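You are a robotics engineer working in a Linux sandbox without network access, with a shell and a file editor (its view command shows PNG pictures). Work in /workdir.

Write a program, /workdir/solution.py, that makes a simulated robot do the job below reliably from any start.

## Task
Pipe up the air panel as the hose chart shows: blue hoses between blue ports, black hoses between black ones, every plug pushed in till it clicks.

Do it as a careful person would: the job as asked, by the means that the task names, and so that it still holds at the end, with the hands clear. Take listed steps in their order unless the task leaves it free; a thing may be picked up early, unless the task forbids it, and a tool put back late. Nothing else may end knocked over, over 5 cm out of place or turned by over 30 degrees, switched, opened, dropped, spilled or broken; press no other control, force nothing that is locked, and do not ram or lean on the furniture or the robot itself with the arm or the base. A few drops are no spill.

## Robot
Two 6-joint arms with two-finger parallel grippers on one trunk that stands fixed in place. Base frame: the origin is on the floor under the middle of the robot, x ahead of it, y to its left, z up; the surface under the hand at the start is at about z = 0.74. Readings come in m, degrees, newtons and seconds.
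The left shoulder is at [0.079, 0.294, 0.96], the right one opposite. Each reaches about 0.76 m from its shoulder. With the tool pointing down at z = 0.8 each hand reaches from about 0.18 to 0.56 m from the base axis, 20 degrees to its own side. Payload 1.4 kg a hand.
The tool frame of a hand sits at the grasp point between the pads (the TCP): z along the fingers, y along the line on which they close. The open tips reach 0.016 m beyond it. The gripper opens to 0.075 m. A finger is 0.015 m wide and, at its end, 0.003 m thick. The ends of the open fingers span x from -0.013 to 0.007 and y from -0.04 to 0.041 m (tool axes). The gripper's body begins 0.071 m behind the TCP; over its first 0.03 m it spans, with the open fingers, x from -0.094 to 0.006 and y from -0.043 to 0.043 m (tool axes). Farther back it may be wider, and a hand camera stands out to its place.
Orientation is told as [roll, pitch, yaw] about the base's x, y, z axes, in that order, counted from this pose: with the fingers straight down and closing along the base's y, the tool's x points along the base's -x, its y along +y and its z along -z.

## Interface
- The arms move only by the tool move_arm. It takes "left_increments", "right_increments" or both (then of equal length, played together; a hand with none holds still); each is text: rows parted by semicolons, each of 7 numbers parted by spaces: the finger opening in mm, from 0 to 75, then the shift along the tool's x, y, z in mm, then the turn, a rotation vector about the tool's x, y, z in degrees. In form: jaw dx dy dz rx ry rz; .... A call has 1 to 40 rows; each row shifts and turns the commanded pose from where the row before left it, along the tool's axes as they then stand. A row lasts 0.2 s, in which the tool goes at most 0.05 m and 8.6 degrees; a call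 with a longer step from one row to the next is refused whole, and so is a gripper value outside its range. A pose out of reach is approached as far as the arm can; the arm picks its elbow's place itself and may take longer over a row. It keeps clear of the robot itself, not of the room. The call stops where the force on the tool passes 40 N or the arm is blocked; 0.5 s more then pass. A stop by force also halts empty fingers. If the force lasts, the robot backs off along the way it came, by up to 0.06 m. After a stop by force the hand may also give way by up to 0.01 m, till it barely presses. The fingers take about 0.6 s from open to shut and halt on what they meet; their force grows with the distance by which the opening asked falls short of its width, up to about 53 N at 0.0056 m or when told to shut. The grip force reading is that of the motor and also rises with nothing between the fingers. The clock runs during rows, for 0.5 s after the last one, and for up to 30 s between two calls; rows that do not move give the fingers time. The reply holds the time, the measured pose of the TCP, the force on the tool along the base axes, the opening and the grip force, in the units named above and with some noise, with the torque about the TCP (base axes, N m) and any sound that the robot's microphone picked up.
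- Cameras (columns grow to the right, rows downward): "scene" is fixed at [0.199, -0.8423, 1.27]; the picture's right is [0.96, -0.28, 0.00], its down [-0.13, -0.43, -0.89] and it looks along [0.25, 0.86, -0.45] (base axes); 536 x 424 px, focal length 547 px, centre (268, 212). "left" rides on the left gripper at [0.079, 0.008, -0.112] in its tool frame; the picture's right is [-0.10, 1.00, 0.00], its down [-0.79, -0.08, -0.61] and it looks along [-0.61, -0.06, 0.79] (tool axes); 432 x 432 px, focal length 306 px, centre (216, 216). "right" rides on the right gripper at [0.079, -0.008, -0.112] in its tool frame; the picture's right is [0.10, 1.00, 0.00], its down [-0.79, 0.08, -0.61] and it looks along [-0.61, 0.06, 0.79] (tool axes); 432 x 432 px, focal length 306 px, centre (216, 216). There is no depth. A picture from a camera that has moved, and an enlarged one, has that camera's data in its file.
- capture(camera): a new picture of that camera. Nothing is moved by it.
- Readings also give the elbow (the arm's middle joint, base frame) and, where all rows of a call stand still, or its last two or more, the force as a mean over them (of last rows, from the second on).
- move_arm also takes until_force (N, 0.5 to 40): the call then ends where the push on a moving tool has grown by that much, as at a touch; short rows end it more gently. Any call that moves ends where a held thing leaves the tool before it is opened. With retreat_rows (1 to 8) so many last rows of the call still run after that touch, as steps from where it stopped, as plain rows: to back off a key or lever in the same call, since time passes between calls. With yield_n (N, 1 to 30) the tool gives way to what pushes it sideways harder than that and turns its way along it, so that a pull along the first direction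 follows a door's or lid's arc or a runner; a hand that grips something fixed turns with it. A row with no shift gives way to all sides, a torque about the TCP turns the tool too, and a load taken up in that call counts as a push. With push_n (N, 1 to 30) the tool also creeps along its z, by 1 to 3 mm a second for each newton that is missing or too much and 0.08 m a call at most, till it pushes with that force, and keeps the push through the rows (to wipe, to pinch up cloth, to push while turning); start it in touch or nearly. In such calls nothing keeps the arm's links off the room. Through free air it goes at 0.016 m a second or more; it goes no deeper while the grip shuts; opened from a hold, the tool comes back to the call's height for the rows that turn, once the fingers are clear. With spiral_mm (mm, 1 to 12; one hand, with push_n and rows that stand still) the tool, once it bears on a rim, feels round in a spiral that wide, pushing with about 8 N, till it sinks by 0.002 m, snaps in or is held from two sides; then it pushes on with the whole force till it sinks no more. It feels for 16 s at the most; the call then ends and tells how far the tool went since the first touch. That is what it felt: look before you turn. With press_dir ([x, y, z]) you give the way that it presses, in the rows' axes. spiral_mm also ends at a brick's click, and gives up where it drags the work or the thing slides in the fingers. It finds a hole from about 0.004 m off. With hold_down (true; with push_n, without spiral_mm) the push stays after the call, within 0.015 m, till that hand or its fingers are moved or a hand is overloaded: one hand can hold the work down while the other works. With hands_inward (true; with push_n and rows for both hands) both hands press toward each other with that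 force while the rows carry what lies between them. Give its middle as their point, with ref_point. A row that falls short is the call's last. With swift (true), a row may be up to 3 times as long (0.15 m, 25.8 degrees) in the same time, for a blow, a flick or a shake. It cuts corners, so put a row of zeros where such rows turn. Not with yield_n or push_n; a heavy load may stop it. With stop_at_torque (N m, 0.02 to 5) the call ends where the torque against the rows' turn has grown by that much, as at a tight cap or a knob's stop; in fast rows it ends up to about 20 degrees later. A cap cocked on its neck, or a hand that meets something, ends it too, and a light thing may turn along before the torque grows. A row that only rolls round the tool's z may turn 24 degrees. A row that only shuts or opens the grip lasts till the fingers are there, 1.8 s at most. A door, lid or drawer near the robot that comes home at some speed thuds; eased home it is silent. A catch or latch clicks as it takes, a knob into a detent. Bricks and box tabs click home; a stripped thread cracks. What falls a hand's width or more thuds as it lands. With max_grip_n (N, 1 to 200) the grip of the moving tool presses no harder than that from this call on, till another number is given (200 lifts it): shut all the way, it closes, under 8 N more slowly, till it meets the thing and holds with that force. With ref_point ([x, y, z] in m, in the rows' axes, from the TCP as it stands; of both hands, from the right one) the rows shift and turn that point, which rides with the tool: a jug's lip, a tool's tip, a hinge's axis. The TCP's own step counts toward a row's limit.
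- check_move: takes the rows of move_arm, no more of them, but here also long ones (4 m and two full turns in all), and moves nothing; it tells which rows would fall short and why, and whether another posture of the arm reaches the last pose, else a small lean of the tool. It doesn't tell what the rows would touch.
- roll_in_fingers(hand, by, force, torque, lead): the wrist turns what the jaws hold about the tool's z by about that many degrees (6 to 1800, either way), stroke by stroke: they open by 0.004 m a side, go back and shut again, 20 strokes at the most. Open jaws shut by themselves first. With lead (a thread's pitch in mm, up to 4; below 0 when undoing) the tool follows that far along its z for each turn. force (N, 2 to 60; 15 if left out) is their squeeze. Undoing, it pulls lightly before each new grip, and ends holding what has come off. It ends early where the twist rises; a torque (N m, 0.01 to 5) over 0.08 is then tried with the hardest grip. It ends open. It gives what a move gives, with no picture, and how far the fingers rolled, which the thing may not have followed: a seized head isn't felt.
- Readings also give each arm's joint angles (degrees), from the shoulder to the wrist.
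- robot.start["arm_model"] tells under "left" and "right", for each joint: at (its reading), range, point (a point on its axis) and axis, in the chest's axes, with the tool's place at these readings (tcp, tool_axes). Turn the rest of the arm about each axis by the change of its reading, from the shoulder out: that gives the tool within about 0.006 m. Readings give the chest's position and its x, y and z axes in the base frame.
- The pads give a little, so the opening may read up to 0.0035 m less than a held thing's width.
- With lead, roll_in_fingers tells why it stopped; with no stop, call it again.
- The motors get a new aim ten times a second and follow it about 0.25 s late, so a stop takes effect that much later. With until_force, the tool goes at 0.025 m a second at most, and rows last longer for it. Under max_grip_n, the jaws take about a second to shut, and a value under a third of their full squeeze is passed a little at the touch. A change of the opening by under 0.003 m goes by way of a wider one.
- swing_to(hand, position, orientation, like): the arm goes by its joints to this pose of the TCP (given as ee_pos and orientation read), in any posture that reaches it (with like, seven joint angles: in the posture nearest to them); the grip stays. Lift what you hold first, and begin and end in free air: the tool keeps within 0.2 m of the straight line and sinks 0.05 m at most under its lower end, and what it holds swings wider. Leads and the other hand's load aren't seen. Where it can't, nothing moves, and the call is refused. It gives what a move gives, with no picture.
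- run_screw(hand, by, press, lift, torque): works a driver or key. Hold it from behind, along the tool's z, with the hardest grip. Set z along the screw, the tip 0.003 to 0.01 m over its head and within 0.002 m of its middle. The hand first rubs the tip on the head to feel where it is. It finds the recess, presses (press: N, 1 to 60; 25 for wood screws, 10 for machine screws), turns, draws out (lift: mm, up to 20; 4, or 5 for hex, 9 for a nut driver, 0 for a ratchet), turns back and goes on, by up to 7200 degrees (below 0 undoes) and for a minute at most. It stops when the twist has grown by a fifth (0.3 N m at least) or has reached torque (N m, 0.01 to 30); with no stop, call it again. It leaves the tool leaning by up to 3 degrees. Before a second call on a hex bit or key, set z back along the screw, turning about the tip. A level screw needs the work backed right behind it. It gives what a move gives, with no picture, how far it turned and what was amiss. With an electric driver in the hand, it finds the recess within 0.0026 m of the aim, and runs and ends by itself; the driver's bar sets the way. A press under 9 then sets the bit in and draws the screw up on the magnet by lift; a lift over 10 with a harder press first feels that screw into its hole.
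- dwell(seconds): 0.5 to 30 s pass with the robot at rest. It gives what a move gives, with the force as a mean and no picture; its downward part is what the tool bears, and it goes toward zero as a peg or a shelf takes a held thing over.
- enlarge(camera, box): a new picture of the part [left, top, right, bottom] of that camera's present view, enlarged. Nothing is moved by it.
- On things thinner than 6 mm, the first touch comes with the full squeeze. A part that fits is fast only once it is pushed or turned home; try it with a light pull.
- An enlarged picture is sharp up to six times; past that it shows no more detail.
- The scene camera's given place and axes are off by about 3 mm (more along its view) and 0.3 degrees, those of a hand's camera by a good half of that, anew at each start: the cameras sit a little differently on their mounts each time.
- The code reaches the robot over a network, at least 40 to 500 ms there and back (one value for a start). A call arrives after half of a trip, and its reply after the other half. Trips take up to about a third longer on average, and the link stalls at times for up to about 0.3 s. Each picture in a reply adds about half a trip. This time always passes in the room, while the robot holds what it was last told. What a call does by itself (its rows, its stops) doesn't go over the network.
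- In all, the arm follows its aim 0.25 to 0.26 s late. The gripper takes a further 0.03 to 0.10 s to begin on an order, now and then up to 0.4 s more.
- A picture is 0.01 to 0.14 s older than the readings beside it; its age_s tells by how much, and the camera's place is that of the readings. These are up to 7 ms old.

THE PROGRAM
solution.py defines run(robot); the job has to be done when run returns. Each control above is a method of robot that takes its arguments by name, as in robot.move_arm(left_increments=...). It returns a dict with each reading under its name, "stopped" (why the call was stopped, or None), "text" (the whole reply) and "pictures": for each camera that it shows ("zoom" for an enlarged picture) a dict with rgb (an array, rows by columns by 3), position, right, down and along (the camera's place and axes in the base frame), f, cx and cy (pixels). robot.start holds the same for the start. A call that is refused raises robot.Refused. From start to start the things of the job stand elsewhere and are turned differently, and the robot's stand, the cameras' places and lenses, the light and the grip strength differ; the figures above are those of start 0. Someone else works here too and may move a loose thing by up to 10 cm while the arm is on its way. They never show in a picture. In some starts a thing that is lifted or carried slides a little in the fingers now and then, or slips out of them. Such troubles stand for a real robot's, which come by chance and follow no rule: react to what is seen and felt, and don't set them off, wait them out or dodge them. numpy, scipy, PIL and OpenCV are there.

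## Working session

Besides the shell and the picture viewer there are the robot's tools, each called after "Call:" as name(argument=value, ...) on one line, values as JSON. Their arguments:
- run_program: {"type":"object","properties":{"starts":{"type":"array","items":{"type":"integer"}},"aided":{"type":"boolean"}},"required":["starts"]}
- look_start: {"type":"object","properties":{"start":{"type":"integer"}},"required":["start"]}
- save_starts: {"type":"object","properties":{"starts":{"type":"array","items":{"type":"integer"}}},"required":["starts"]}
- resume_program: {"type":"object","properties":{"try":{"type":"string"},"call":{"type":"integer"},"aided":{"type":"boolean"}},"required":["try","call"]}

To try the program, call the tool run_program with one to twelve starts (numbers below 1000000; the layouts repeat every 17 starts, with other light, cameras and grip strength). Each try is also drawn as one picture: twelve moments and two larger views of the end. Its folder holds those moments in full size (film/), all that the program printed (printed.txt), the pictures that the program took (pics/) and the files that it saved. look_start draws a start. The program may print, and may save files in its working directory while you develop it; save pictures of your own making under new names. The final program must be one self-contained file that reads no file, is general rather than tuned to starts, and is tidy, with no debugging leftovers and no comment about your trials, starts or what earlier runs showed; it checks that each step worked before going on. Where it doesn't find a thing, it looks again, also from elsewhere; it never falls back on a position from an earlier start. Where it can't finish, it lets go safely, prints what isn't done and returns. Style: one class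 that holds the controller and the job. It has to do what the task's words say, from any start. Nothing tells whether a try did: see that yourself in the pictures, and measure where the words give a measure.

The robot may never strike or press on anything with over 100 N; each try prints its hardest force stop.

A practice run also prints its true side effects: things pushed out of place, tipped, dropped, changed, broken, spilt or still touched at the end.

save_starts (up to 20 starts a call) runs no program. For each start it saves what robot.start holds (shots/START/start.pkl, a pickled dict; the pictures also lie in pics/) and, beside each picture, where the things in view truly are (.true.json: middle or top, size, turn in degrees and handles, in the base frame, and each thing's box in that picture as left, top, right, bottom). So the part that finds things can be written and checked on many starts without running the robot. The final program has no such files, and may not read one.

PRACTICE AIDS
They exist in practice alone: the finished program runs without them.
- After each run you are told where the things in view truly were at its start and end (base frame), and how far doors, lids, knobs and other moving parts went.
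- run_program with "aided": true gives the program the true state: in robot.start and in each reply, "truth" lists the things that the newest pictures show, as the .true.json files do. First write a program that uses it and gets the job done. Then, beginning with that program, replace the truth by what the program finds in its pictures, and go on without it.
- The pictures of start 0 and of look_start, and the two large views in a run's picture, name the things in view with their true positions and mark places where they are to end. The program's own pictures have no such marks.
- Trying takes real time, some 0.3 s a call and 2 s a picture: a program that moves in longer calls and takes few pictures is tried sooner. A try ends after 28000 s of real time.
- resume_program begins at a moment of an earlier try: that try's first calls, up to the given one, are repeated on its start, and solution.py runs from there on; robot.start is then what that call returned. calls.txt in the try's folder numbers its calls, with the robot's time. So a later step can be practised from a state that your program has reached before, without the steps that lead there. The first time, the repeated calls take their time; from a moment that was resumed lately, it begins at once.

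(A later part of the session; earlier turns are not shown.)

```bash
cd /workdir; cat dev/p3_vis.py dev/p4_chart.py
```

```text
    # ---------------------------------------------------------------- pictures

    def calibrated(self, camera, picture, joints=None):
        """A picture with the place and axes that its camera truly had."""
        view = {"rgb": picture["rgb"].astype(np.float32), "f": picture["f"], "position": np.array(picture["position"]),
                "centre": np.array([picture["cx"], picture["cy"]]), "camera": camera, "picture": picture,
                "axes": np.column_stack([picture[name] for name in ("right", "down", "along")]), "joints": joints}
        error = self.errors[self.SLOTS[camera]]
        if camera == "scene":
            return shifted(view, error)
        view["joints"] = self.joints(camera) if joints is None else joints
        view["position"], view["axes"] = self.corrected(camera, view["joints"], view["position"], view["axes"])
        tool = self.true_chain(camera, view["joints"])[1]
        return shifted(view, np.r_[tool @ error[6:9], tool @ error[9:12]])

    def capture(self, camera):
        return self.calibrated(camera, self.call("capture", camera=camera)["pictures"][camera])

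    def lens(self, camera):
        """The present view of a camera, without taking a picture."""
        start = self.robot.start["pictures"][camera]
        if camera == "scene":
            return self.calibrated(camera, start)
        (place, tool), (place0, tool0) = self.reading(camera), self.first_reading[camera]
        change = tool @ tool0.T
        moved = {name: change @ start[name] for name in ("right", "down", "along")}
        return self.calibrated(camera, dict(start, position=place + change @ (start["position"] - place0), **moved))

    def close_up(self, camera, point, radius):
        view = self.lens(camera)
        size = np.array(view["rgb"].shape[1::-1])
        half = view["f"] * radius / np.linalg.norm(point - view["position"])
        half = np.clip(half / size[1], 1 / 12, 0.49) * size
        middle = np.clip(project(view, point), half, size - half)
        box = [int(round(v)) for v in (*(middle - half), *(middle + half))]
        return self.calibrated(camera, self.call("enlarge", camera=camera, box=box)["pictures"]["zoom"])

    # ---------------------------------------------------------------- the panel and the calibration

    def ports(self, panel=None):
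        panel = self.panel if panel is None else panel
        return PORTS @ turn(panel[3] * UP).T + panel[:3]

    @property
    def panel(self):
        return self.panel_guess + self.errors[:4]

    @property
    def table(self):
        return self.panel[2] - PORT_HEIGHT

    def search_panel(self, view, reach, step):
        """The panel's pose that puts the most blue on its blue ports, and how well it does (0 to 1)."""
        blur = 0.003 * view["f"] / np.linalg.norm(self.panel[:3] - view["position"])
        blue = cv2.GaussianBlur(tint(view["rgb"], "blue"), (0, 0), blur)
        x, y, yaw = grid(np.arange(-reach, reach, step), np.arange(-reach, reach, step), np.arange(-9, 10, 1.5))
        yaw = yaw + np.degrees(self.panel[3])
        origin, score = self.panel[:3] + np.column_stack([x, y, 0 * x]), 0
        for k, (along, across, _) in enumerate(PORTS):
            collars = origin + along * level(yaw) + across * level(yaw + 90) - COLLAR_DEPTH * UP
            found = sample(blue, project(view, collars))
            score = score + (-0.5 * found if k % 2 else np.sqrt(found))
        best = np.argmax(score)
        return np.r_[origin[best], np.radians(yaw[best])], score[best] / 6

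    @staticmethod
    def port_middle(view, point, blue, reach):
        """The pixel at which a port's top is centred near this point, or None."""
        cell = 0.25 * MM
        n, m = int((0.007 + reach) / cell), int((0.0066 if blue else 0.0058) / cell)
        x, y = np.meshgrid(*[np.arange(-n, n + 1) * cell] * 2, indexing="ij")
        pixels = project(view, point + np.stack([x, y, 0 * x], -1))
        if not inside(view, pixels[n, n], 6):
            return None
        patch = sample(view["rgb"], pixels)
        patch = patch[..., 2] - patch[..., 0] if blue else patch.mean(2)
        radius = np.hypot(x, y)[n - m:n + m + 1, n - m:n + m + 1]
        model = radius > RING_RADIUS if blue else np.abs(radius - RING_RADIUS) < 0.0004
        cells = np.linalg.inv(np.column_stack([pixels[n + 1, n], pixels[n, n + 1]]) - pixels[n, n][:, None])
        offsets = np.stack(np.meshgrid(*[np.arange(-15, 16)] * 2, indexing="ij"), -1)
        blur = np.exp(-0.5 * np.sum(offsets @ np.linalg.inv(0.64 * cells @ cells.T + 0.6 * np.eye(2)) * offsets, -1))
        model = cv2.filter2D(model.astype(np.float32), -1, blur / blur.sum(), borderType=cv2.BORDER_REPLICATE)
        match = cv2.matchTemplate(np.ascontiguousarray(patch), model, cv2.TM_CCOEFF_NORMED,
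                                  mask=(radius <= m * cell).astype(np.float32))
        match = np.nan_to_num(match, nan=0, posinf=0, neginf=0)
        i, j = np.unravel_index(match.argmax(), match.shape)
        if min(i, j) == 0 or max(i, j) == len(match) - 1 or not (0.7 if blue else 0.55) < match[i, j] <= 1:
            return None
        peak = [0.5 * (a - c) / (a - 2 * b + c - 1e-9) for a, b, c in (match[i - 1:i + 2, j], match[i, j - 1:j + 2])]
        return project(view, point + cell * np.array([i + peak[0] + m - n, j + peak[1] + m - n, 0]))

    def sight_ports(self, view):
        """Keep the ports that this picture shows for the calibration; tell whether they were enough."""
        points, fitted = self.ports(self.search_panel(view, 0.05, 0.003)[0]), view
        for reach, wanted in ((0.009, range(0, 12, 2)), (0.004, range(12)), (0.0015, range(12))):
            seen = {k: self.port_middle(fitted, points[k], k % 2 == 0, reach) for k in wanted}
            index = np.array([k for k in seen if seen[k] is not None])
            if len(index) < 3:
                return False
            pixels = np.array([seen[k] for k in index])

            def misfit(twist):
                gaps = project(shifted(view, twist), points[index]) - pixels
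                return np.r_[gaps.ravel() / 0.4, twist[:3] / 0.02, twist[3:] / 0.06]

            fitted = shifted(view, least_squares(misfit, np.zeros(6), loss="soft_l1", x_scale=0.01).x)
        good = np.linalg.norm(project(fitted, points[index]) - pixels, axis=1) < 1.0
        if good.sum() < 5:
            return False
        self.sightings.append((view["camera"], view["picture"], view["joints"], index[good], pixels[good]))
        self.fit_errors()
        return True

    def fit_errors(self):
        """Gauss-Newton over the panel's pose and the errors of the arms and the cameras."""
        arm = np.repeat([0.04, 0.04, 0.0015, 0.003, 0.003, 0.005], 3)
        spread = np.r_[0.05, 0.05, 0.002, 0.05, [0.003] * 3, [0.005] * 3, arm, arm]
        play = np.repeat([0.0005, 0.002], 3)
        for _ in range(4):
            normal, pull = np.diag(spread ** -2), -self.errors / spread ** 2
            for camera, picture, joints, index, pixels in self.sightings:
                view, points = self.calibrated(camera, picture, joints), self.ports()[index]
                expected = project(view, points)
                by_point = np.stack([(project(view, points + 1e-5 * e) - expected) / 1e-5 for e in np.eye(3)], -1)
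                by_twist = np.cross(by_point, (points - view["position"])[:, None])
                by_twist = np.concatenate([-by_point, by_twist], -1).reshape(-1, 6)
                slope = np.zeros((len(by_twist), len(spread)))
                slope[:, :3] = by_point.reshape(-1, 3)
                slope[:, 3] = apply(by_point, np.cross(UP, points - self.panel[:3])).ravel()
                slope[:, self.SLOTS[camera]] = by_twist @ self.camera_twists(view)
                weight = np.linalg.inv(0.3 ** 2 * np.eye(len(slope)) + (by_twist * play ** 2) @ by_twist.T)
                normal += slope.T @ weight @ slope
                pull += slope.T @ weight @ (pixels - expected).ravel()
            self.errors += np.linalg.solve(normal, pull)

    def camera_twists(self, view):
        """How each calibrated error shifts and turns this view's camera."""
        if view["camera"] == "scene":
            return np.eye(6)
        _, tool, points, axes = self.true_chain(view["camera"], view["joints"])
        levers, none, eye = view["position"] - points, np.zeros((3, 3)), np.eye(3)
        return np.block([[np.cross(axes, levers).T, tool, none, eye, np.cross(eye, levers[0]).T],
                         [axes.T, none, tool, none, eye]])

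    # ---------------------------------------------------------------- outlines of plugs and ports

    @staticmethod
    def outline(view, origin, axis, sides, arcs):
        """Points and tangents on the edges of a turned part, given by depth behind its origin and radius.

        An arc's angles count from the side that faces the camera; where it has a facing (+1: along the
        axis), the half is taken that stands against the background.
        """
        toward = unit(view["position"] - origin)
        across = unit(np.cross(axis, toward))
        near = np.cross(across, axis)
        points, tangents = [], []
        for depths, radius in sides:
            for sign in (-1, 1):
                points.append(origin - np.outer(depths, axis) + sign * radius * across)
                tangents.append(np.tile(axis, (len(depths), 1)))
        for depth, radius, angles, facing in arcs:
            middle, angles = origin - depth * axis, np.radians(angles)[:, None]
            half = -near if facing * (view["position"] - middle) @ axis > 0 else near
            points.append(middle + radius * (np.cos(angles) * half + np.sin(angles) * across))
            tangents.append(np.cos(angles) * across - np.sin(angles) * half)
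        return np.vstack(points), np.vstack(tangents)

    def fit_outline(self, view, origin, axis, shape, frame, spread, reach, ridges=0):
        """Move a part till its outline lies on the picture's edges; its last points may be bright lines.

        spread says how far it may shift and turn along the axes of frame.  Gives the origin, the axis
        and the share of the outline that found an edge.
        """
        def placed(x):
            return origin + frame @ (spread[:3] * x[:3]), turn(frame @ (spread[3:] * x[3:])) @ axis

        def pixels(x):
            return project(view, self.outline(view, *placed(x), *shape)[0])

        x, scale = np.zeros(6), view["f"] / np.linalg.norm(origin - view["position"])
        for width in np.maximum(scale * reach * np.array([1, 0.7, 0.5, 0.3, 0.2, 0.2]), 2.5):
            points, tangents = self.outline(view, *placed(x), *shape)
            at = project(view, points)
            normals = unit(project(view, points + 1e-4 * tangents) - at) @ [[0, 1], [-1, 0]]
            offsets, trust = self.find_edges(view, at, normals, width, ridges)
            slope = np.stack([np.sum((pixels(x + 1e-3 * e) - at) * normals, 1) / 1e-3 for e in np.eye(6)], 1)
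            step = np.zeros(6)
            for tolerance in np.maximum(width * np.array([0.8, 0.4, 0.2, 0.15]), 0.8):
                weight = trust / (1 + ((offsets - slope @ step) / tolerance) ** 2) ** 2
                normal = slope.T * weight @ slope + np.eye(6)
                step = np.linalg.solve(normal, slope.T @ (weight * offsets) - x)
            x += step
        return (*placed(x), np.mean((trust > 0.25) & (np.abs(offsets - slope @ step) < 1.5)))

    @staticmethod
    def find_edges(view, at, normals, width, ridges):
        steps = np.arange(-width - 4, width + 4.1, 0.5)
        lines = at[:, None] + normals[:, None] * steps[:, None]
        along = normals[:, None] @ [[0, 1], [-1, 0]]
        profile = np.mean([sample(view["rgb"], lines + k * along) for k in (-1.5, -0.5, 0.5, 1.5)], 0)
        strength = np.linalg.norm(gaussian_filter1d(profile, 2, axis=1, order=1), axis=2)
        if ridges:
            strength[-ridges:] = np.maximum(-6 * gaussian_filter1d(profile[-ridges:, :, 0], 3, axis=1, order=2), 0)
        peaks = (strength >= np.roll(strength, 1, 1)) & (strength > np.roll(strength, -1, 1)) & (abs(steps) <= width)
        merit = peaks * np.sqrt(strength) * np.exp(-0.7 * (steps / width) ** 2)
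        rows, best = np.arange(len(at)), np.clip(merit.argmax(1), 1, len(steps) - 2)
        a, b, c = (strength[rows, best + k] for k in (-1, 0, 1))
        offsets = steps[best] + 0.5 * np.clip(0.5 * (a - c) / (a - 2 * b + c - 1e-9), -1, 1)
        return offsets, np.clip((b - 0.8) / 4, 0, 1) * peaks[rows, best] * inside(view, at, width + 4)

    def fit_plug(self, view, tip, axis, frame, spread, held=False):
        shoulder = np.r_[-70:-34:7, 35:71:7]
        sides = [(np.linspace(0.0025, 0.0095, 8), TIP_RADIUS),
                 (np.linspace(0.012, 0.0165, 7) if held else np.linspace(0.0125, 0.034, 14), BODY_RADIUS)]
        arcs = [(0, 0.0018, np.r_[-30:31:15], 1), (TIP_LENGTH, BODY_RADIUS, shoulder, 1),
                (BODY_END, 0.0058, np.r_[-72:-53:9, 54:73:9], -1)]
        if (view["position"] - tip) @ axis < -TIP_LENGTH:
            arcs.append((TIP_LENGTH, BODY_RADIUS, np.r_[-20:21:8], 1))
        return self.fit_outline(view, tip, axis, (sides, arcs), frame, np.asarray(spread), 0.002)

    def fit_port(self, view, point):
        """The middle of a port's top from a close-up, or None."""
        ring = np.r_[0:360:15]
        shape = ([(np.linspace(0.001, 0.0034, 5), COLLAR_RADIUS), (np.linspace(0.0068, 0.0095, 4), NECK_RADIUS)],
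                 [(0, COLLAR_RADIUS - 0.0004, np.r_[-60:61:12], 1), (0, RING_RADIUS, ring, 0)])
        starts = [point + view["axes"] @ [u * MM, v * MM, 0] for u in (0, -3, 3) for v in (0, -2, 2)]
        fits = []
        for start in starts:
            fits.append(self.fit_outline(view, start, UP, shape, np.eye(3), np.repeat([0.003, 0], 3), 0.002, len(ring)))
            if fits[-1][2] > 0.7:
                break
        found, _, share = max(fits, key=lambda fit: fit[2])
        return found if share > 0.4 and np.linalg.norm(found - point) < 0.012 else None

    @staticmethod
    def best_plugs(view, colour, guesses, least, judge):
        """The best of each set of guessed tips and axes, where the picture's colours suit a plug; best first.

        judge weighs how much brass the tip shows against how clearly the plug's shape stands out.
        """
        def mean(image, depths, offsets):
            depth, offset = (MM * values[:, None, None] for values in grid(depths, offsets))
            return sample(image, project(view, tips - depth * axes + offset * across)).mean(0)

        brass, body, found = tint(view["rgb"], "brass"), tint(view["rgb"], colour), []
        at_tip, at_body = (2, 5, 8), (13, 18, 23, 28, 34)
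        for tips, axes in guesses:
            across = unit(np.cross(axes, view["position"] - tips))
            shape = mean(body, (39, 42), (-1, 1)) * (1 - mean(body * (1 - brass), (-2, *at_tip), (0,)))
            clear = [1 - mean(body, (20, 30, 40, 46, 52), (9 * side, 13 * side)) for side in (-1, 1)]
            shape *= np.max(clear, 0) * (1 + np.min(clear, 0)) / 2 * inside(view, project(view, tips + 0.005 * axes))
            outer = mean(brass, (-2.5, 14), (0,)) + mean(brass, at_tip, (-4.5, 4.5)) + mean(body, (3, 7), (-5.5, 5.5))
            likeness = judge(np.minimum(1.2 * mean(brass, at_tip, (-1.8, 0, 1.8)), 1), shape)
            likeness *= mean(body, at_body, (-5, -2.5, 2.5, 5))
            likeness *= 1 - 0.25 * np.minimum(outer, 2) - 0.4 * mean(body, at_body, (-8.5, 8.5))
            best = np.argmax(likeness)
            found.append((likeness[best], tips[best], axes[best]))
        plugs = []
        for likeness, tip, axis in sorted(found, key=lambda plug: -plug[0]):
            middles = [other - GRIP_AT * way for other, way in plugs]
            if likeness > least and all(np.linalg.norm(tip - GRIP_AT * axis - middle) > 0.01 for middle in middles):
                plugs.append((tip, axis))
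        return plugs

    def table_map(self, view, colour, height):
        """Cells a millimetre apart at this height over the table, and how much of the colour each shows."""
        x, y = np.meshgrid(*[np.arange(-0.3, 0.3, MM)] * 2)
        cells = on_plane(view, view["centre"], (self.table + height) * UP) + np.stack([x, y, 0 * x], -1)
        return cells, sample(tint(view["rgb"], colour), project(view, cells))

    def hose_bends(self, view, colour):
        """Places where a hose lies free on the table, as (how sharply it bends, point, heading)."""
        def mean(lengths, offsets):
            length, offset = (MM * values[:, None, None, None] for values in grid(lengths, offsets))
            return sample(image, project(view, points[:, None] + length * level(ways) + offset * level(ways + 90))).mean(0)

        (cells, body), image = self.table_map(view, colour, HOSE_RADIUS), tint(view["rgb"], colour)
        points, ways = cells[body - cv2.GaussianBlur(body, (0, 0), 6) > 0.4][::9], np.arange(0, 180, 10)
        pixels = project(view, points)
        points = points[past_fingers(view, pixels) & inside(view, pixels, 20) & (self.room(points + 0.04 * UP) > 0.035)]
        if not len(points):
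            return []
        free = mean((-7, -3, 3, 7), (0,)) - 3 * mean((-7, 0, 7), (-16, -10, -5.5, 5.5, 10, 16))
        straight = np.take_along_axis(mean((-24, -18, 18, 24), (-1, 1)), free.argmax(1)[:, None], 1)[:, 0]
        bends = zip(free.max(1) - straight, points, ways[free.argmax(1)])
        return list(itertools.compress(bends, free.max(1) > 0.55))

    def hose_strip(self, view, colour, tip, axis):
        """A lying hose from its plug to about its bend, drawn straight at three pixels a millimetre."""
        image = cv2.morphologyEx(tint(view["rgb"], colour), cv2.MORPH_CLOSE, np.ones((5, 5)))
        ahead, offset = (MM * values[:, None, None] for values in grid(np.arange(0, 15, 2), (-3, -1.3, 0, 1.3, 3)))
        point, way, track = np.r_[(tip - 0.06 * axis)[:2], self.table + HOSE_RADIUS], heading(-axis), []
        for _ in range(46):
            aside, bend = grid(np.linspace(-0.6, 0.6, 9) if track else np.arange(-7, 7, 0.5), np.arange(-12, 13, 2))
            starts = point + MM * aside[:, None] * level(way + 90)
            pixels = project(view, starts + ahead * level(way + bend) + offset * level(way + bend + 90))
            fit = np.mean(sample(image, pixels) * np.where(abs(offset[..., 0]) < HOSE_RADIUS, 5 / 3, -0.5), 0)
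            k = np.argmax(fit - (bend / 60) ** 2)
            way += bend[k]
            track += [[*(starts[k] + step * MM / 3 * level(way)), way] for step in range(9)]
            point = starts[k] + 3 * MM * level(way)
            if fit[k] < 0.45:
                break
        track = gaussian_filter1d(track, 7, axis=0, mode="nearest")
        across = np.arange(-15, 16)[:, None, None] * MM / 3 * level(track[:, 3] + 90)
        return sample(view["rgb"], project(view, track[:, :3] + across))

    @staticmethod
    def crossed_over(strip, colour):
        """Whether the shading along a straightened hose breaks where another one meets it from both sides."""
        change = gaussian_filter1d(np.log(strip[11:20].mean(2) + 5), 2, axis=1, order=1)
        change = np.sqrt(gaussian_filter1d(np.mean(change ** 2, 0), 5))
        beside = cv2.dilate(tint(strip, colour), np.ones((3, 61)))
        return np.max(change * np.minimum(beside[3], beside[-4])) > 3.5 * np.median(change)

    def lying_plugs(self, view, colour):
        """The tips and axes of the plugs that a picture shows lying on the table."""
        cells, body = self.table_map(view, colour, BODY_RADIUS)
        thick = cv2.GaussianBlur(body, (0, 0), 5) - cv2.GaussianBlur(body, (0, 0), 12)
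        peaks = (thick > 0.25) & (thick == cv2.dilate(thick, np.ones((9, 9))))
        guesses = []
        for seeds, depths in ((cells[peaks][np.argsort(-thick[peaks])], np.arange(18, 33, 1.5)),
                              (on_plane(view, brass_spots(view), cells[0, 0]), (4, 5.5, 7))):
            back, aside, way = grid(depths, (-1, 0, 1), np.arange(0, 360, 4))
            offsets = MM * (back[:, None] * level(way) + aside[:, None] * level(way + 90))
            guesses += [(seed + offsets, level(way)) for seed in seeds[self.room(seeds) > 0.002][:30]]
        return self.best_plugs(view, colour, guesses, 0.42, lambda brass, shape: brass + 0.65 * (1 - brass) * shape)

    def plug_near(self, view, colour, tip, axis, reach, tilt, held=False):
        """The tip and axis of a hanging or held plug within this reach and tilt of a guess, or None."""
        middle, guesses = tip - axis * TIP_LENGTH / 2 - view["position"], []
        far, spin, aside = grid(np.linspace(-reach, reach, 9), np.radians(np.arange(-tilt, tilt + 1, 2)), [-MM, 0, MM])
        for ray in rays(view, brass_spots(view)):
            if np.linalg.norm(np.cross(ray, middle)) < reach:
                points = view["position"] + np.outer(ray @ middle + far, ray) + np.outer(aside, np.cross(ray, axis))
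                axes = turn(np.outer(spin, ray)) @ axis
                guesses.append((points + axes * TIP_LENGTH / 2, axes))
        judge = (lambda brass, shape: brass) if reach < 0.05 else (lambda brass, shape: np.sqrt(brass) * shape)
        for rough_tip, rough_axis in self.best_plugs(view, colour, guesses[:25], 0.2 if held else 0.3, judge):
            ray = unit(rough_tip - view["position"])
            across = unit(np.cross(rough_axis, ray))
            frame = np.column_stack([across, np.cross(ray, across), ray])
            spread = [0.002, 0.002, reach / 2, np.radians(tilt) / 4, 0, 0.05]
            if held:
                rough_tip = view["position"] + ray * (ray @ (tip - view["position"]))
            found_tip, found_axis, share = self.fit_plug(view, rough_tip, rough_axis, frame, spread, held)
            if share > 0.4:
                return found_tip, found_axis
        return None


    # ---------------------------------------------------------------- getting ready

    def find_panel(self):
        for camera in ("scene", *HANDS, "scene"):
            view = self.capture(camera) if camera == "scene" else self.look_at(camera, self.panel[:3], 0.4, 0, 0)
            pose, score = self.search_panel(view, 0.22, 0.004) if view else (None, 0)
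            if score > 0.6:
                self.panel_guess = pose
                return
            self.park(*HANDS)
        raise Setback("the panel isn't to be seen")

    def calibrate(self):
        """Show the ports to each hand's camera from several sides."""
        middle = self.ports().mean(0)
        self.sight_ports(self.close_up("scene", middle, 0.13))
        self.park(*HANDS)
        for hand in HANDS:
            sighted = 0
            for yaw, lean in ((100, 30), (45, 10), (-30, 25), (-75, -20), (-25, -25), (10, -10), (-50, 0), (70, 20)):
                view = self.look_at(hand, middle, 0.25, yaw * SIDE[hand], lean)
                sighted += bool(view and self.sight_ports(view))
                if sighted == 5:
                    break
            self.park(hand)
            if sighted < 3:
                raise Setback(f"the {hand} camera doesn't make out the ports")

    def find_chart(self, view):
        """Note where the chart stands; gives it flattened, a millimetre a pixel, or None."""
        pixel = view["f"] / np.linalg.norm(self.panel[:3] + [0.3, 0, 0.05] - view["position"])
        disc = cv2.getStructuringElement(cv2.MORPH_ELLIPSE, (int(0.011 * pixel) | 1,) * 2)
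        dots = [cv2.morphologyEx(tint(view["rgb"], colour), cv2.MORPH_OPEN, disc) for colour in COLOURS]
        dots = [cv2.GaussianBlur(image, (0, 0), 0.004 * pixel) - cv2.GaussianBlur(image, (0, 0), 0.02 * pixel)
                for image in dots]
        x, y = grid(np.arange(0.12, 0.4, 0.004), np.arange(-0.14, 0.14, 0.004))
        feet, best = np.column_stack([self.panel[0] + x, self.panel[1] + y, self.table + 0 * x]), (-1,)
        for axes in (chart_axes(yaw) for yaw in np.radians(np.arange(-14, 15, 2))):
            pixels = project(view, feet[:, None] + CHART_DOTS @ axes[:, :2].T)
            score = np.mean([sample(dots[k], pixels[:, k::2]).mean(1) for k in (0, 1)], 0)
            k = np.argmax(score)
            best = max(best, (score[k], feet[k], axes, pixels[k]), key=lambda entry: entry[0])
        score, foot, axes, pixels = best
        around = np.column_stack(grid(*[np.linspace(-0.014, 0.014, 15) * pixel] * 2))
        for _ in range(3):
            weights = np.array([np.maximum(sample(dots[k % 2], pixels[k] + around), 0) ** 2 + 1e-9 for k in range(12)])
            pixels = pixels + weights @ around / weights.sum(1, keepdims=True)
        mapping, agree = cv2.findHomography(CHART_DOTS, pixels, cv2.RANSAC, 0.003 * pixel)
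        if score < 0.25 or mapping is None or agree.sum() < 9:
            return None
        self.chart = foot, axes
        flat = MM * np.stack(np.meshgrid(np.arange(-200, 200) + 0.5, np.arange(260) + 0.5), -1)
        return sample(view["rgb"], cv2.perspectiveTransform(flat, mapping))

    @staticmethod
    def trace_line(ink, cylinder, valve):
        """How surely a line runs from a cylinder's dot down, across and down again to a valve's dot."""
        def inked(points):
            return sample(ink, points / MM + [200, 0]).mean(0)

        start, end = CHART_DOTS[cylinder] - [CHART_JOG * (cylinder % 2), 0], CHART_DOTS[valve]
        heights = np.arange(end[1] + 0.02, CHART_DOTS[6, 1] - 0.018, MM)
        first, second = (np.column_stack([np.full(len(heights), dot[0]), heights]) for dot in (start, end))
        legs = [inked(np.linspace(a, b, 30)) for a, b in ((start - [0, 0.012] + 0 * first, first), (first, second),
                                                          (second, end + [0, 0.012] + 0 * first))]
        onward, down = np.array([np.sign(end[0] - start[0]), 0]), np.array([0, -1])
        beyond = [inked(corner + np.outer(np.linspace(0.006, 0.02, 8), way)[:, None])
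                  for corner, way in ((first, down), (first, -onward), (second, onward), (second, -down))]
        return np.max(np.sqrt(np.prod(legs, 0)) - 0.3 * np.sum(beyond, 0))

    def pairs_on(self, flat):
        """The pairs of ports whose lines can be followed without doubt on the flattened chart."""
        dark = 1 - flat / (cv2.morphologyEx(flat, cv2.MORPH_CLOSE, np.ones((11, 11))) + 1)
        line = np.clip(cv2.GaussianBlur(dark[..., 0], (0, 0), 1) / 0.15 - 0.6, 0, 1)
        dark = cv2.GaussianBlur(dark, (0, 0), 2.5)
        black = np.clip(6 * dark[..., 2] / (dark[..., 0] + 0.01) - 3.9, 0, 1)
        pairs = []
        for k, ink in enumerate((line * (1 - black), line * black)):
            lines = np.array([[self.trace_line(ink, 6 + 2 * cylinder + k, 2 * valve + k) for valve in range(3)]
                              for cylinder in range(3)])
            orders = sorted((lines[range(3), order].mean(), order) for order in itertools.permutations(range(3)))
            if orders[-1][0] > max(0.5, orders[-2][0] + 0.1):
                pairs += [(2 * valve + k, 6 + 2 * cylinder + k) for cylinder, valve in enumerate(orders[-1][1])]
        return pairs

    def read_chart(self):
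        for yaw, lean, hand in itertools.product((-15, -40), (-45, -30), HANDS):
            foot, axes = self.chart or self.likely_chart()
            view = self.look_at(hand, foot + 0.17 * axes[:, 1], 0.42, yaw * SIDE[hand], lean)
            flat = self.find_chart(view) if view else None
            pairs = [] if flat is None else self.pairs_on(flat)
            self.park(hand)
            if len(pairs) == 6:
                return pairs
        raise Setback("the chart can't be read")

    def likely_chart(self):
        return np.r_[self.panel[:2] + [0.22, 0], self.table], chart_axes(0.0)
```

```bash
cd /workdir; cat dev/p5_pick.py dev/p6_hang.py
```

```text
    # ---------------------------------------------------------------- taking a plug from the table

    def plan_grasp(self, hand, tip, axis):
        """The merit (up to 1) of the best way to take a lying plug, and the hand's skew, lean and bank."""
        skew, lean, bank = ways = np.array(grid(np.arange(-24, 25, 8), [PICK_LEAN, 31], np.arange(-16, 17, 8)))
        places, tools = self.grasp_pose(tip, axis, ways)
        rating = np.minimum(*(self.rate(hand, places + rise * UP, tools, 0.012, tips=False)[1] for rise in (0, HOVER)))
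        merit = (rating > 0.1) * (0.6 + 0.4 * rating) * np.exp((lean - PICK_LEAN) / 50 - (bank / 26) ** 2 - (skew / 42) ** 2)
        return merit.max(), ways[:, merit.argmax()]

    @staticmethod
    def grasp_pose(tip, axis, way):
        tools = tool_axes(heading(axis) + 180 + way[0], way[1], way[2])
        return tip - GRIP_AT * axis - tools @ PAD, tools

    @staticmethod
    def crowding(view, tip, axis):
        """How much lies where the fingers go beside a plug, from 0 to 1."""
        depth, offset = (MM * values[:, None] for values in grid(np.arange(16, 40, 2), np.r_[-18:-10, 11:19]))
        pixels = project(view, tip - depth * axis + offset * np.cross(UP, axis))
        covered = sum(sample(tint(view["rgb"], colour), pixels) for colour in COLOURS)
        return min(1.0, 6 * np.mean(past_fingers(view, pixels) * covered))

    def buried(self, hand, colour, tip, axis):
        """Whether another hose lies over this plug's; lifting it could then knot the two together."""
        view = self.look_at(hand, tip - 0.12 * axis, 0.3, heading(-axis), 20, radius=0.09)
        return bool(view) and self.crossed_over(self.hose_strip(view, colour, tip, axis), colour)

    def survey(self, hand, colour):
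        """Look over one side of the table; gives the best grasp of a loose plug, and the hoses' bends."""
        best, bends, buried, known, self.lying = (0,), [], [], self.lying, []
        self.park(OTHER[hand])
        self.jaws[hand] = 75
        for looks, (along, across) in enumerate(SURVEY_SPOTS):
            spot = np.r_[self.panel[:2] + [along, SIDE[hand] * across], self.table]
            view, grasps = self.look_at(hand, spot, 0.28, 90 * SIDE[hand], 20), []
            if view is None:
                continue
            bends += self.hose_bends(view, colour)
            for tip, axis in self.lying_plugs(view, colour):
                self.lying.append(tip)
                crowded, (merit, way) = self.crowding(view, tip, axis), self.plan_grasp(hand, tip, axis)
                merit *= (1 - 0.5 * crowded) * 0.5 ** count_near(tip, self.misses)
                for port in self.half_fitted():
                    merit *= np.linalg.norm(tip - self.ports()[port]) < HOSE_SPAN and not count_near(tip, known)
                grasps.append((merit, way, tip, axis, crowded))
            for merit, way, tip, axis, crowded in sorted(grasps, key=lambda grasp: -grasp[0]):
                if merit > best[0] and (count_near(tip, buried) or self.buried(hand, colour, tip, axis)):
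                    buried.append(tip)
                    merit *= 0.3
                best = max(best, (merit, way, tip, axis, crowded), key=lambda grasp: grasp[0])
            if best[0] > max(0.75 - 0.1 * looks, FAIR_GRASP):
                break
        if self.half_fitted():
            self.lying = known
        nearest = [min((np.linalg.norm(bend[1] - tip) for tip in self.lying), default=1) for bend in bends]
        return best, [bend for bend, distance in zip(bends, nearest) if 0.06 < distance < 0.24]

    def fetch(self, colour):
        """Take a loose plug of this colour, or else lay a hose out so that one can be taken."""
        for hand in HANDS if colour == "blue" else HANDS[::-1]:
            (merit, *grasp), bends = self.survey(hand, colour)
            by_bend = merit < (0.01 if self.just_laid_out else FAIR_GRASP) and not self.half_fitted()
            self.just_laid_out = by_bend and self.lay_out(hand, bends)
            if self.just_laid_out:
                return
            if merit > 0:
                self.pick(hand, colour, *grasp)
                return
        raise Setback(f"no loose {colour} plug is to be seen within reach")

    def lay_out(self, hand, bends):
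        """Take a hose by its bend and lay it beside the panel, plugs inward; tells whether one was in reach."""
        if not bends:
            return False
        sharpness, points, ways = (np.array(values)[:, None] for values in zip(*bends))
        flip, lean = grid((0, 180), np.arange(-30, 31, 15))
        tools, self.jaws[hand] = tool_axes(ways + flip, lean), 34
        places = points - tools @ PAD
        joints, merit = self.rate(hand, places + HOVER * UP, tools, hoses=True)
        merit = np.minimum(merit, self.rate(hand, places, tools, 0.02, tips=False)[1])
        missed = np.array([count_near(point, self.misses, 0.03) for point in points])[:, None]
        best = np.unravel_index(np.argmax((merit > 0.3) * (3 + merit + sharpness - abs(lean) / 90 - missed)), merit.shape)
        if merit[best] <= 0.3:
            return False
        self.misses.append(points[best[0], 0])
        self.travel({hand: joints[best]})
        self.reach(hand, places[best] + 0.008 * UP, tools[best], 0.003)
        self.lower(hand, places[best][2] - 0.001)
        self.set_jaws(hand, 0, rest=4)
        width = self.state[hand + "_width"]
        self.glide(hand, HOVER * UP, 0.01)
        if not 0.0007 < (width + self.state[hand + "_width"]) / 2 < 0.007:
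            raise Setback(f"the {hand} hand caught no hose")
        high = np.r_[self.panel[:2] + [0.02, 0.2 * SIDE[hand]], self.table + 0.24]
        joints, merit = self.rate(hand, high, tool_axes(0, np.arange(0, -41, -5)))
        self.travel({hand: joints[merit.argmax()]}, 0.025)
        self.glide(hand, [0, 0.01 * SIDE[hand], -0.06], 0.01)
        self.glide(hand, [0, 0.19 * SIDE[hand], -0.15], 0.015)
        self.let_go(hand)
        return True

    def pick(self, hand, colour, way, tip, axis, crowded):
        self.misses.append(tip)
        self.lying = [other for other in self.lying if np.linalg.norm(other - tip) > 0.06]
        self.jaws[hand] = 28 + abs(way[0]) / 4
        place, tool = self.grasp_pose(tip, axis, way)
        self.travel({hand: self.solve(hand, place + HOVER * UP, tool)[0]})
        for height in (0.018, 0.007):
            view = self.close_up(hand, tip - 0.02 * axis, 0.042)
            seen = [plug for plug in self.lying_plugs(view, colour) if angle(plug[1], axis) < 20]
            seen.sort(key=lambda plug: np.linalg.norm(plug[0] - tip))
            if not seen or np.linalg.norm(seen[0][0] - tip) > 0.018:
                raise Setback("the plug isn't where it was")
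            tip, axis, _ = self.fit_plug(view, *seen[0], np.eye(3), [0.002, 0.002, 0.002, 0.01, 0.01, 0.05])
            place, tool = self.grasp_pose(tip, axis, way)
            if crowded > 0.3 and height < 0.01:
                self.set_jaws(hand, 19 + abs(way[0]) / 3, rest=2)
            self.reach(hand, place + height * UP, tool, 0.0015)
        self.lower(hand, place[2] - 0.001)
        self.grip(hand, tip, axis)
        self.glide(hand, HOVER * UP, 0.01)
        self.check_grip(hand)
        self.misses.pop()
        self.takes_left = 3
        self.measure_held(hand, colour)

    def grip(self, hand, tip, axis):
        place, tool = self.pose(hand)
        self.set_jaws(hand, 0, rest=4)
        self.held[hand], self.tips_seen[hand] = ((tip - place) @ tool * [1, 0, 1], unit(axis @ tool * [1, 0, 1])), []

    def check_grip(self, *hands):
        for hand in hands:
            width = self.state[hand + "_width"]
            if not 0.009 < width < 0.0145:
                self.held[hand] = None
                raise Setback(f"the {hand} hand holds no plug (opening {width / MM:.1f} mm)")

    def held_plug(self, hand):
        place, tool = self.pose(hand)
        return place + tool @ self.held[hand][0], tool @ self.held[hand][1]

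    def measure_held(self, hand, colour, view=None):
        """See how the plug sits in the fingers; tells whether this look agrees with the last ones."""
        tip, axis = self.held_plug(hand)
        view = view or self.close_up(hand, tip - 0.015 * axis, 0.032)
        found = self.plug_near(view, colour, tip, axis, 0.012, 10, held=True)
        if found is None:
            return False
        place, tool = self.pose(hand)
        seen = self.tips_seen[hand] = self.tips_seen[hand][-2:] + [(found[0] - place) @ tool]
        self.held[hand] = np.median(seen, axis=0), unit(found[1] @ tool * [1, 0, 1])
        return np.linalg.norm(seen[-1] - self.held[hand][0]) < 0.002

    def sits_well(self, hand):
        """Whether the hand can stand the plug upright on a port and stay clear of the panel."""
        tip, axis = self.held[hand]
        return 44 < angle(axis, UP) < 66 and axis[0] > 0 and 0.02 < (tip - PAD) @ axis < 0.036

    def lay_down(self, hand):
        """Draw a plug that sits badly to a free place on the table where it can be taken well, and let it go."""
        along, across, way = grid(np.arange(-0.11, 0.11, 0.03), np.arange(0.01, 0.26, 0.02), np.arange(-250, -69, 15))
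        tips = np.column_stack([self.panel[0] + along, self.panel[1] + SIDE[hand] * across, self.table + 0 * along])
        tips, axes = tips + BODY_RADIUS * UP, level(SIDE[hand] * way)
        tip, axis = self.held[hand]
        tools = tool_axes(heading(axes) + 180 * (axis[0] > 0), np.sign(axis[0]) * (90 - angle(axis, UP)))
        places = tips - tools @ tip
        behind, merit = self.rate(hand, places + 0.03 * UP - 0.1 * axes, tools, 0.015)
        for poses in ((places, tools), self.grasp_pose(tips, axes, (0, PICK_LEAN, 0))):
            merit = np.minimum(merit, self.rate(hand, *poses, 0.025, tips=False)[1])
        merit = np.minimum(merit, self.room(tips - GRIP_AT * axes + 0.02 * UP) / 0.025)
        for other in self.lying:
            merit = np.minimum(merit, np.linalg.norm((tips - other)[:, :2] * [1, 0.4], axis=1) / 0.08)
        for port in self.half_fitted():
            merit = np.minimum(merit, (HOSE_SPAN - np.linalg.norm(tips - 0.07 * axes - self.ports()[port], axis=1)) / 0.05)
        k = np.argmax(merit + 3 * (merit > 0.2) - abs(way + 100) / 150 - abs(along) - 2 * abs(across - 0.21))
        if merit[k] <= 0:
            raise Setback("there is no place to lay the plug down")
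        if self.half_fitted():
            behind[k] = self.solve(hand, places[k] + 0.03 * UP, tools[k])[0]
        self.travel({hand: behind[k]}, 0.025)
        self.reach(hand, places[k] + 0.015 * UP, tools[k], 0.004)
        self.lower(hand, places[k][2])
        self.let_go(hand)

    # ---------------------------------------------------------------- taking the other plug in the air

    def hang_offset(self, hand, tools):
        """From the tool to the middle of the plug that hangs at the far end of the held hose."""
        tip, axis = self.held[hand]
        out = -tools @ axis
        half = np.radians(angle(out, -UP))[..., None] / 2
        bend = 2 * HOSE_BEND * (np.sin(half) * unit(out * [1, 1, 0]) + (1 - np.cos(half)) * UP)
        return tools @ (tip - PLUG_LENGTH * axis + 2 * PAD) + bend - (HOSE_LENGTH + PLUG_LENGTH - GRIP_AT) * UP

    def taking_joints(self, hand, points, back, axis=-UP, other_joints=None):
        """The best joints, and their rating, to wait this far from each point where a plug hangs."""
        yaws, tilt = SIDE[hand] * np.arange(-100, 1, 10), self.lined_up(np.eye(3), -UP, axis)
        tools, ahead = tilt @ tool_axes(yaws, TAKE_LEAN), level(yaws) @ tilt.T
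        places = points[..., None, :] - tools @ PAD
        tools = np.broadcast_to(tools, places.shape + (3,))
        rating = self.rate(hand, places + 0.02 * ahead, tools, hoses=True, other_joints=other_joints)[1]
        joints, waiting = self.rate(hand, places - back * ahead, tools, hoses=True, other_joints=other_joints)
        rating = np.minimum(rating, waiting) - abs(SIDE[hand] * yaws + 45) / 300
        best = np.argmax(rating, -1)[..., None]
        return np.take_along_axis(joints, best[..., None], -2)[..., 0, :], rating.max(-1)

    def plan_meeting(self, holder):
        """The holder's joints for dangling the free plug where the other hand can take it, and that place.

        The hose leaves the holder toward the other hand, so that it can't wind round the fingers later.
        """
        along, across = grid(np.arange(-0.08, 0.07, 0.02), np.arange(0.05, 0.24, 0.02))
        points = np.column_stack([self.panel[0] + along, self.panel[1] + SIDE[holder] * across,
                                  np.full(len(along), self.table + HANG_HEIGHT)])
        yaw, lean, roll = grid(np.arange(-45, 31, 15), np.arange(-95, -44, 10), np.arange(-120, 121, 15))
        tools = tool_axes(SIDE[holder] * yaw, lean) @ turn(np.outer(np.radians(roll), UP))
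        axis = self.held[holder][1]
        tools = tools[(tools @ axis)[:, 1] * SIDE[holder] > 0.5 * abs(axis[0])]
        places = points[:, None] - self.hang_offset(holder, tools)
        joints, margin = self.solve(holder, places, np.broadcast_to(tools, places.shape + (3,)))
        holding = np.minimum((margin - 3) / 12, 1) - abs(angle(tools @ axis, UP) - 80) / 100
        holding -= abs(heading(tools[..., 2])) / 300
        joints = joints[range(len(points)), holding.argmax(1)]
        taking = self.taking_joints(OTHER[holder], points, 0.08, other_joints=joints[:, None])[1]
        best = np.argmax(np.minimum(holding.max(1), taking) + 2 * across - 2 * abs(along + 0.04))
        return joints[best], points[best]

    def lift_hose(self, holder):
        """Raise the held plug till the other one hangs free; gives the place where it should hang."""
        joints, point = self.plan_meeting(holder)
        if abs(joints[5] - self.aim[holder][5]) > 1.5:
            place = np.r_[point[0], point[1] + 0.06 * SIDE[holder], self.table + 0.25]
            fingers_down = self.solve(holder, place, tool_axes(0, -12))[0]
            for roll in (self.aim[holder][5], joints[5]):
                self.travel({holder: np.r_[fingers_down[:5], roll]}, 0.03)
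        self.travel({holder: joints}, 0.025)
        self.check_grip(holder)
        return point

    def find_hanging(self, hand, colour, point):
        """Wait near where a plug should hang and look for it, also from farther back; gives its tip and axis."""
        for look, (back, rise) in enumerate(((0.08, 0), (0.11, 0.04), (0.11, -0.02))):
            rise += 0.02 * (self.setbacks % 3)
            self.travel({hand: self.taking_joints(hand, point + rise * UP, back)[0]})
            self.call("dwell", seconds=2)
            view = self.capture(hand) if look else self.close_up(hand, point, 0.08)
            plug = self.plug_near(view, colour, point - GRIP_AT * UP, -UP, 0.06 + 0.025 * look, 20 + 10 * look)
            if plug:
                return plug
        raise Setback("the hanging plug isn't to be seen")

    def take_hanging(self, holder, colour):
        self.takes_left -= 1
        hand, point = OTHER[holder], self.lift_hose(holder)
        self.jaws[hand] = 75
        tip, axis = self.find_hanging(hand, colour, point)
        if tip[2] + GRIP_AT > point[2] + 0.04:
            self.takes_left -= 1
            raise Setback("the hose doesn't hang free")
        if self.taking_joints(hand, tip - GRIP_AT * axis, 0.05, axis)[1] < 0.3:
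            self.glide(holder, np.minimum(point - tip + GRIP_AT * axis, [1, 1, 0]), step=0.01)
            tip, axis = self.find_hanging(hand, colour, point)
        joints, rating = self.taking_joints(hand, tip - GRIP_AT * axis, 0.05, axis)
        if rating < -0.2:
            raise Setback("the plug hangs out of reach")
        self.travel({hand: joints}, 0.02)
        slant, tool = np.radians(-TAKE_LEAN), self.aimed(hand)[1]
        for k in range(7):
            self.check_grip(holder)
            view = self.close_up(hand, tip - 0.02 * axis, 0.035 if k else 0.055)
            plug = self.plug_near(view, colour, tip, axis, 0.03, 16)
            if plug is None:
                raise Setback("the hanging plug was lost from sight")
            tip, axis = plug
            ahead = unit(np.cross(axis, np.cross(tool[:, 2], axis)))
            grip = tip - GRIP_AT * axis + 0.001 * (ahead - axis)
            miss = grip - self.pose(hand)[0] - self.pose(hand)[1] @ PAD
            if k and np.all(np.abs([miss @ ahead, miss @ tool[:, 1], miss @ axis]) < [0.003, 0.007, 0.0025]):
                self.grip(hand, tip, axis)
                self.check_grip(hand, holder)
                self.measure_held(hand, colour)
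                self.takes_left = 3
                return
            if k > 1 and miss @ ahead > 0.005:
                slant, grip = slant + 0.05, grip - 0.005 * ahead
            wanted = self.lined_up(tool, [np.sin(slant), 0, np.cos(slant)], axis)
            if self.rate(hand, grip - wanted @ PAD, wanted)[1] > 0:
                tool = wanted
            self.jaws[hand] = 40
            self.reach(hand, grip - tool @ PAD, tool, 0.002, 0.012)
        raise Setback("the hanging plug keeps dodging the fingers")

    @staticmethod
    def lined_up(tools, local, direction):
        """These tool axes, turned the shortest way till a direction in the tool frame lies as wanted."""
        now = tools @ local
        return turn(unit(np.cross(now, direction)) * np.radians(angle(now, direction))[..., None]) @ tools

    def let_go(self, hand, distance=0.05):
        self.set_jaws(hand, max(self.jaws[hand], 28), rest=2)
        self.held[hand] = None
        self.draw_back(hand, distance)

    def hand_over(self, hand):
        """Let a plug that sits badly hang from the other hand, so that it can be taken anew."""
        joints, point = self.plan_meeting(OTHER[hand])
        below = self.taking_joints(hand, point + 0.06 * UP, 0.02, other_joints=joints)[0]
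        self.travel({OTHER[hand]: joints, hand: below}, 0.025)
        self.let_go(hand)
```

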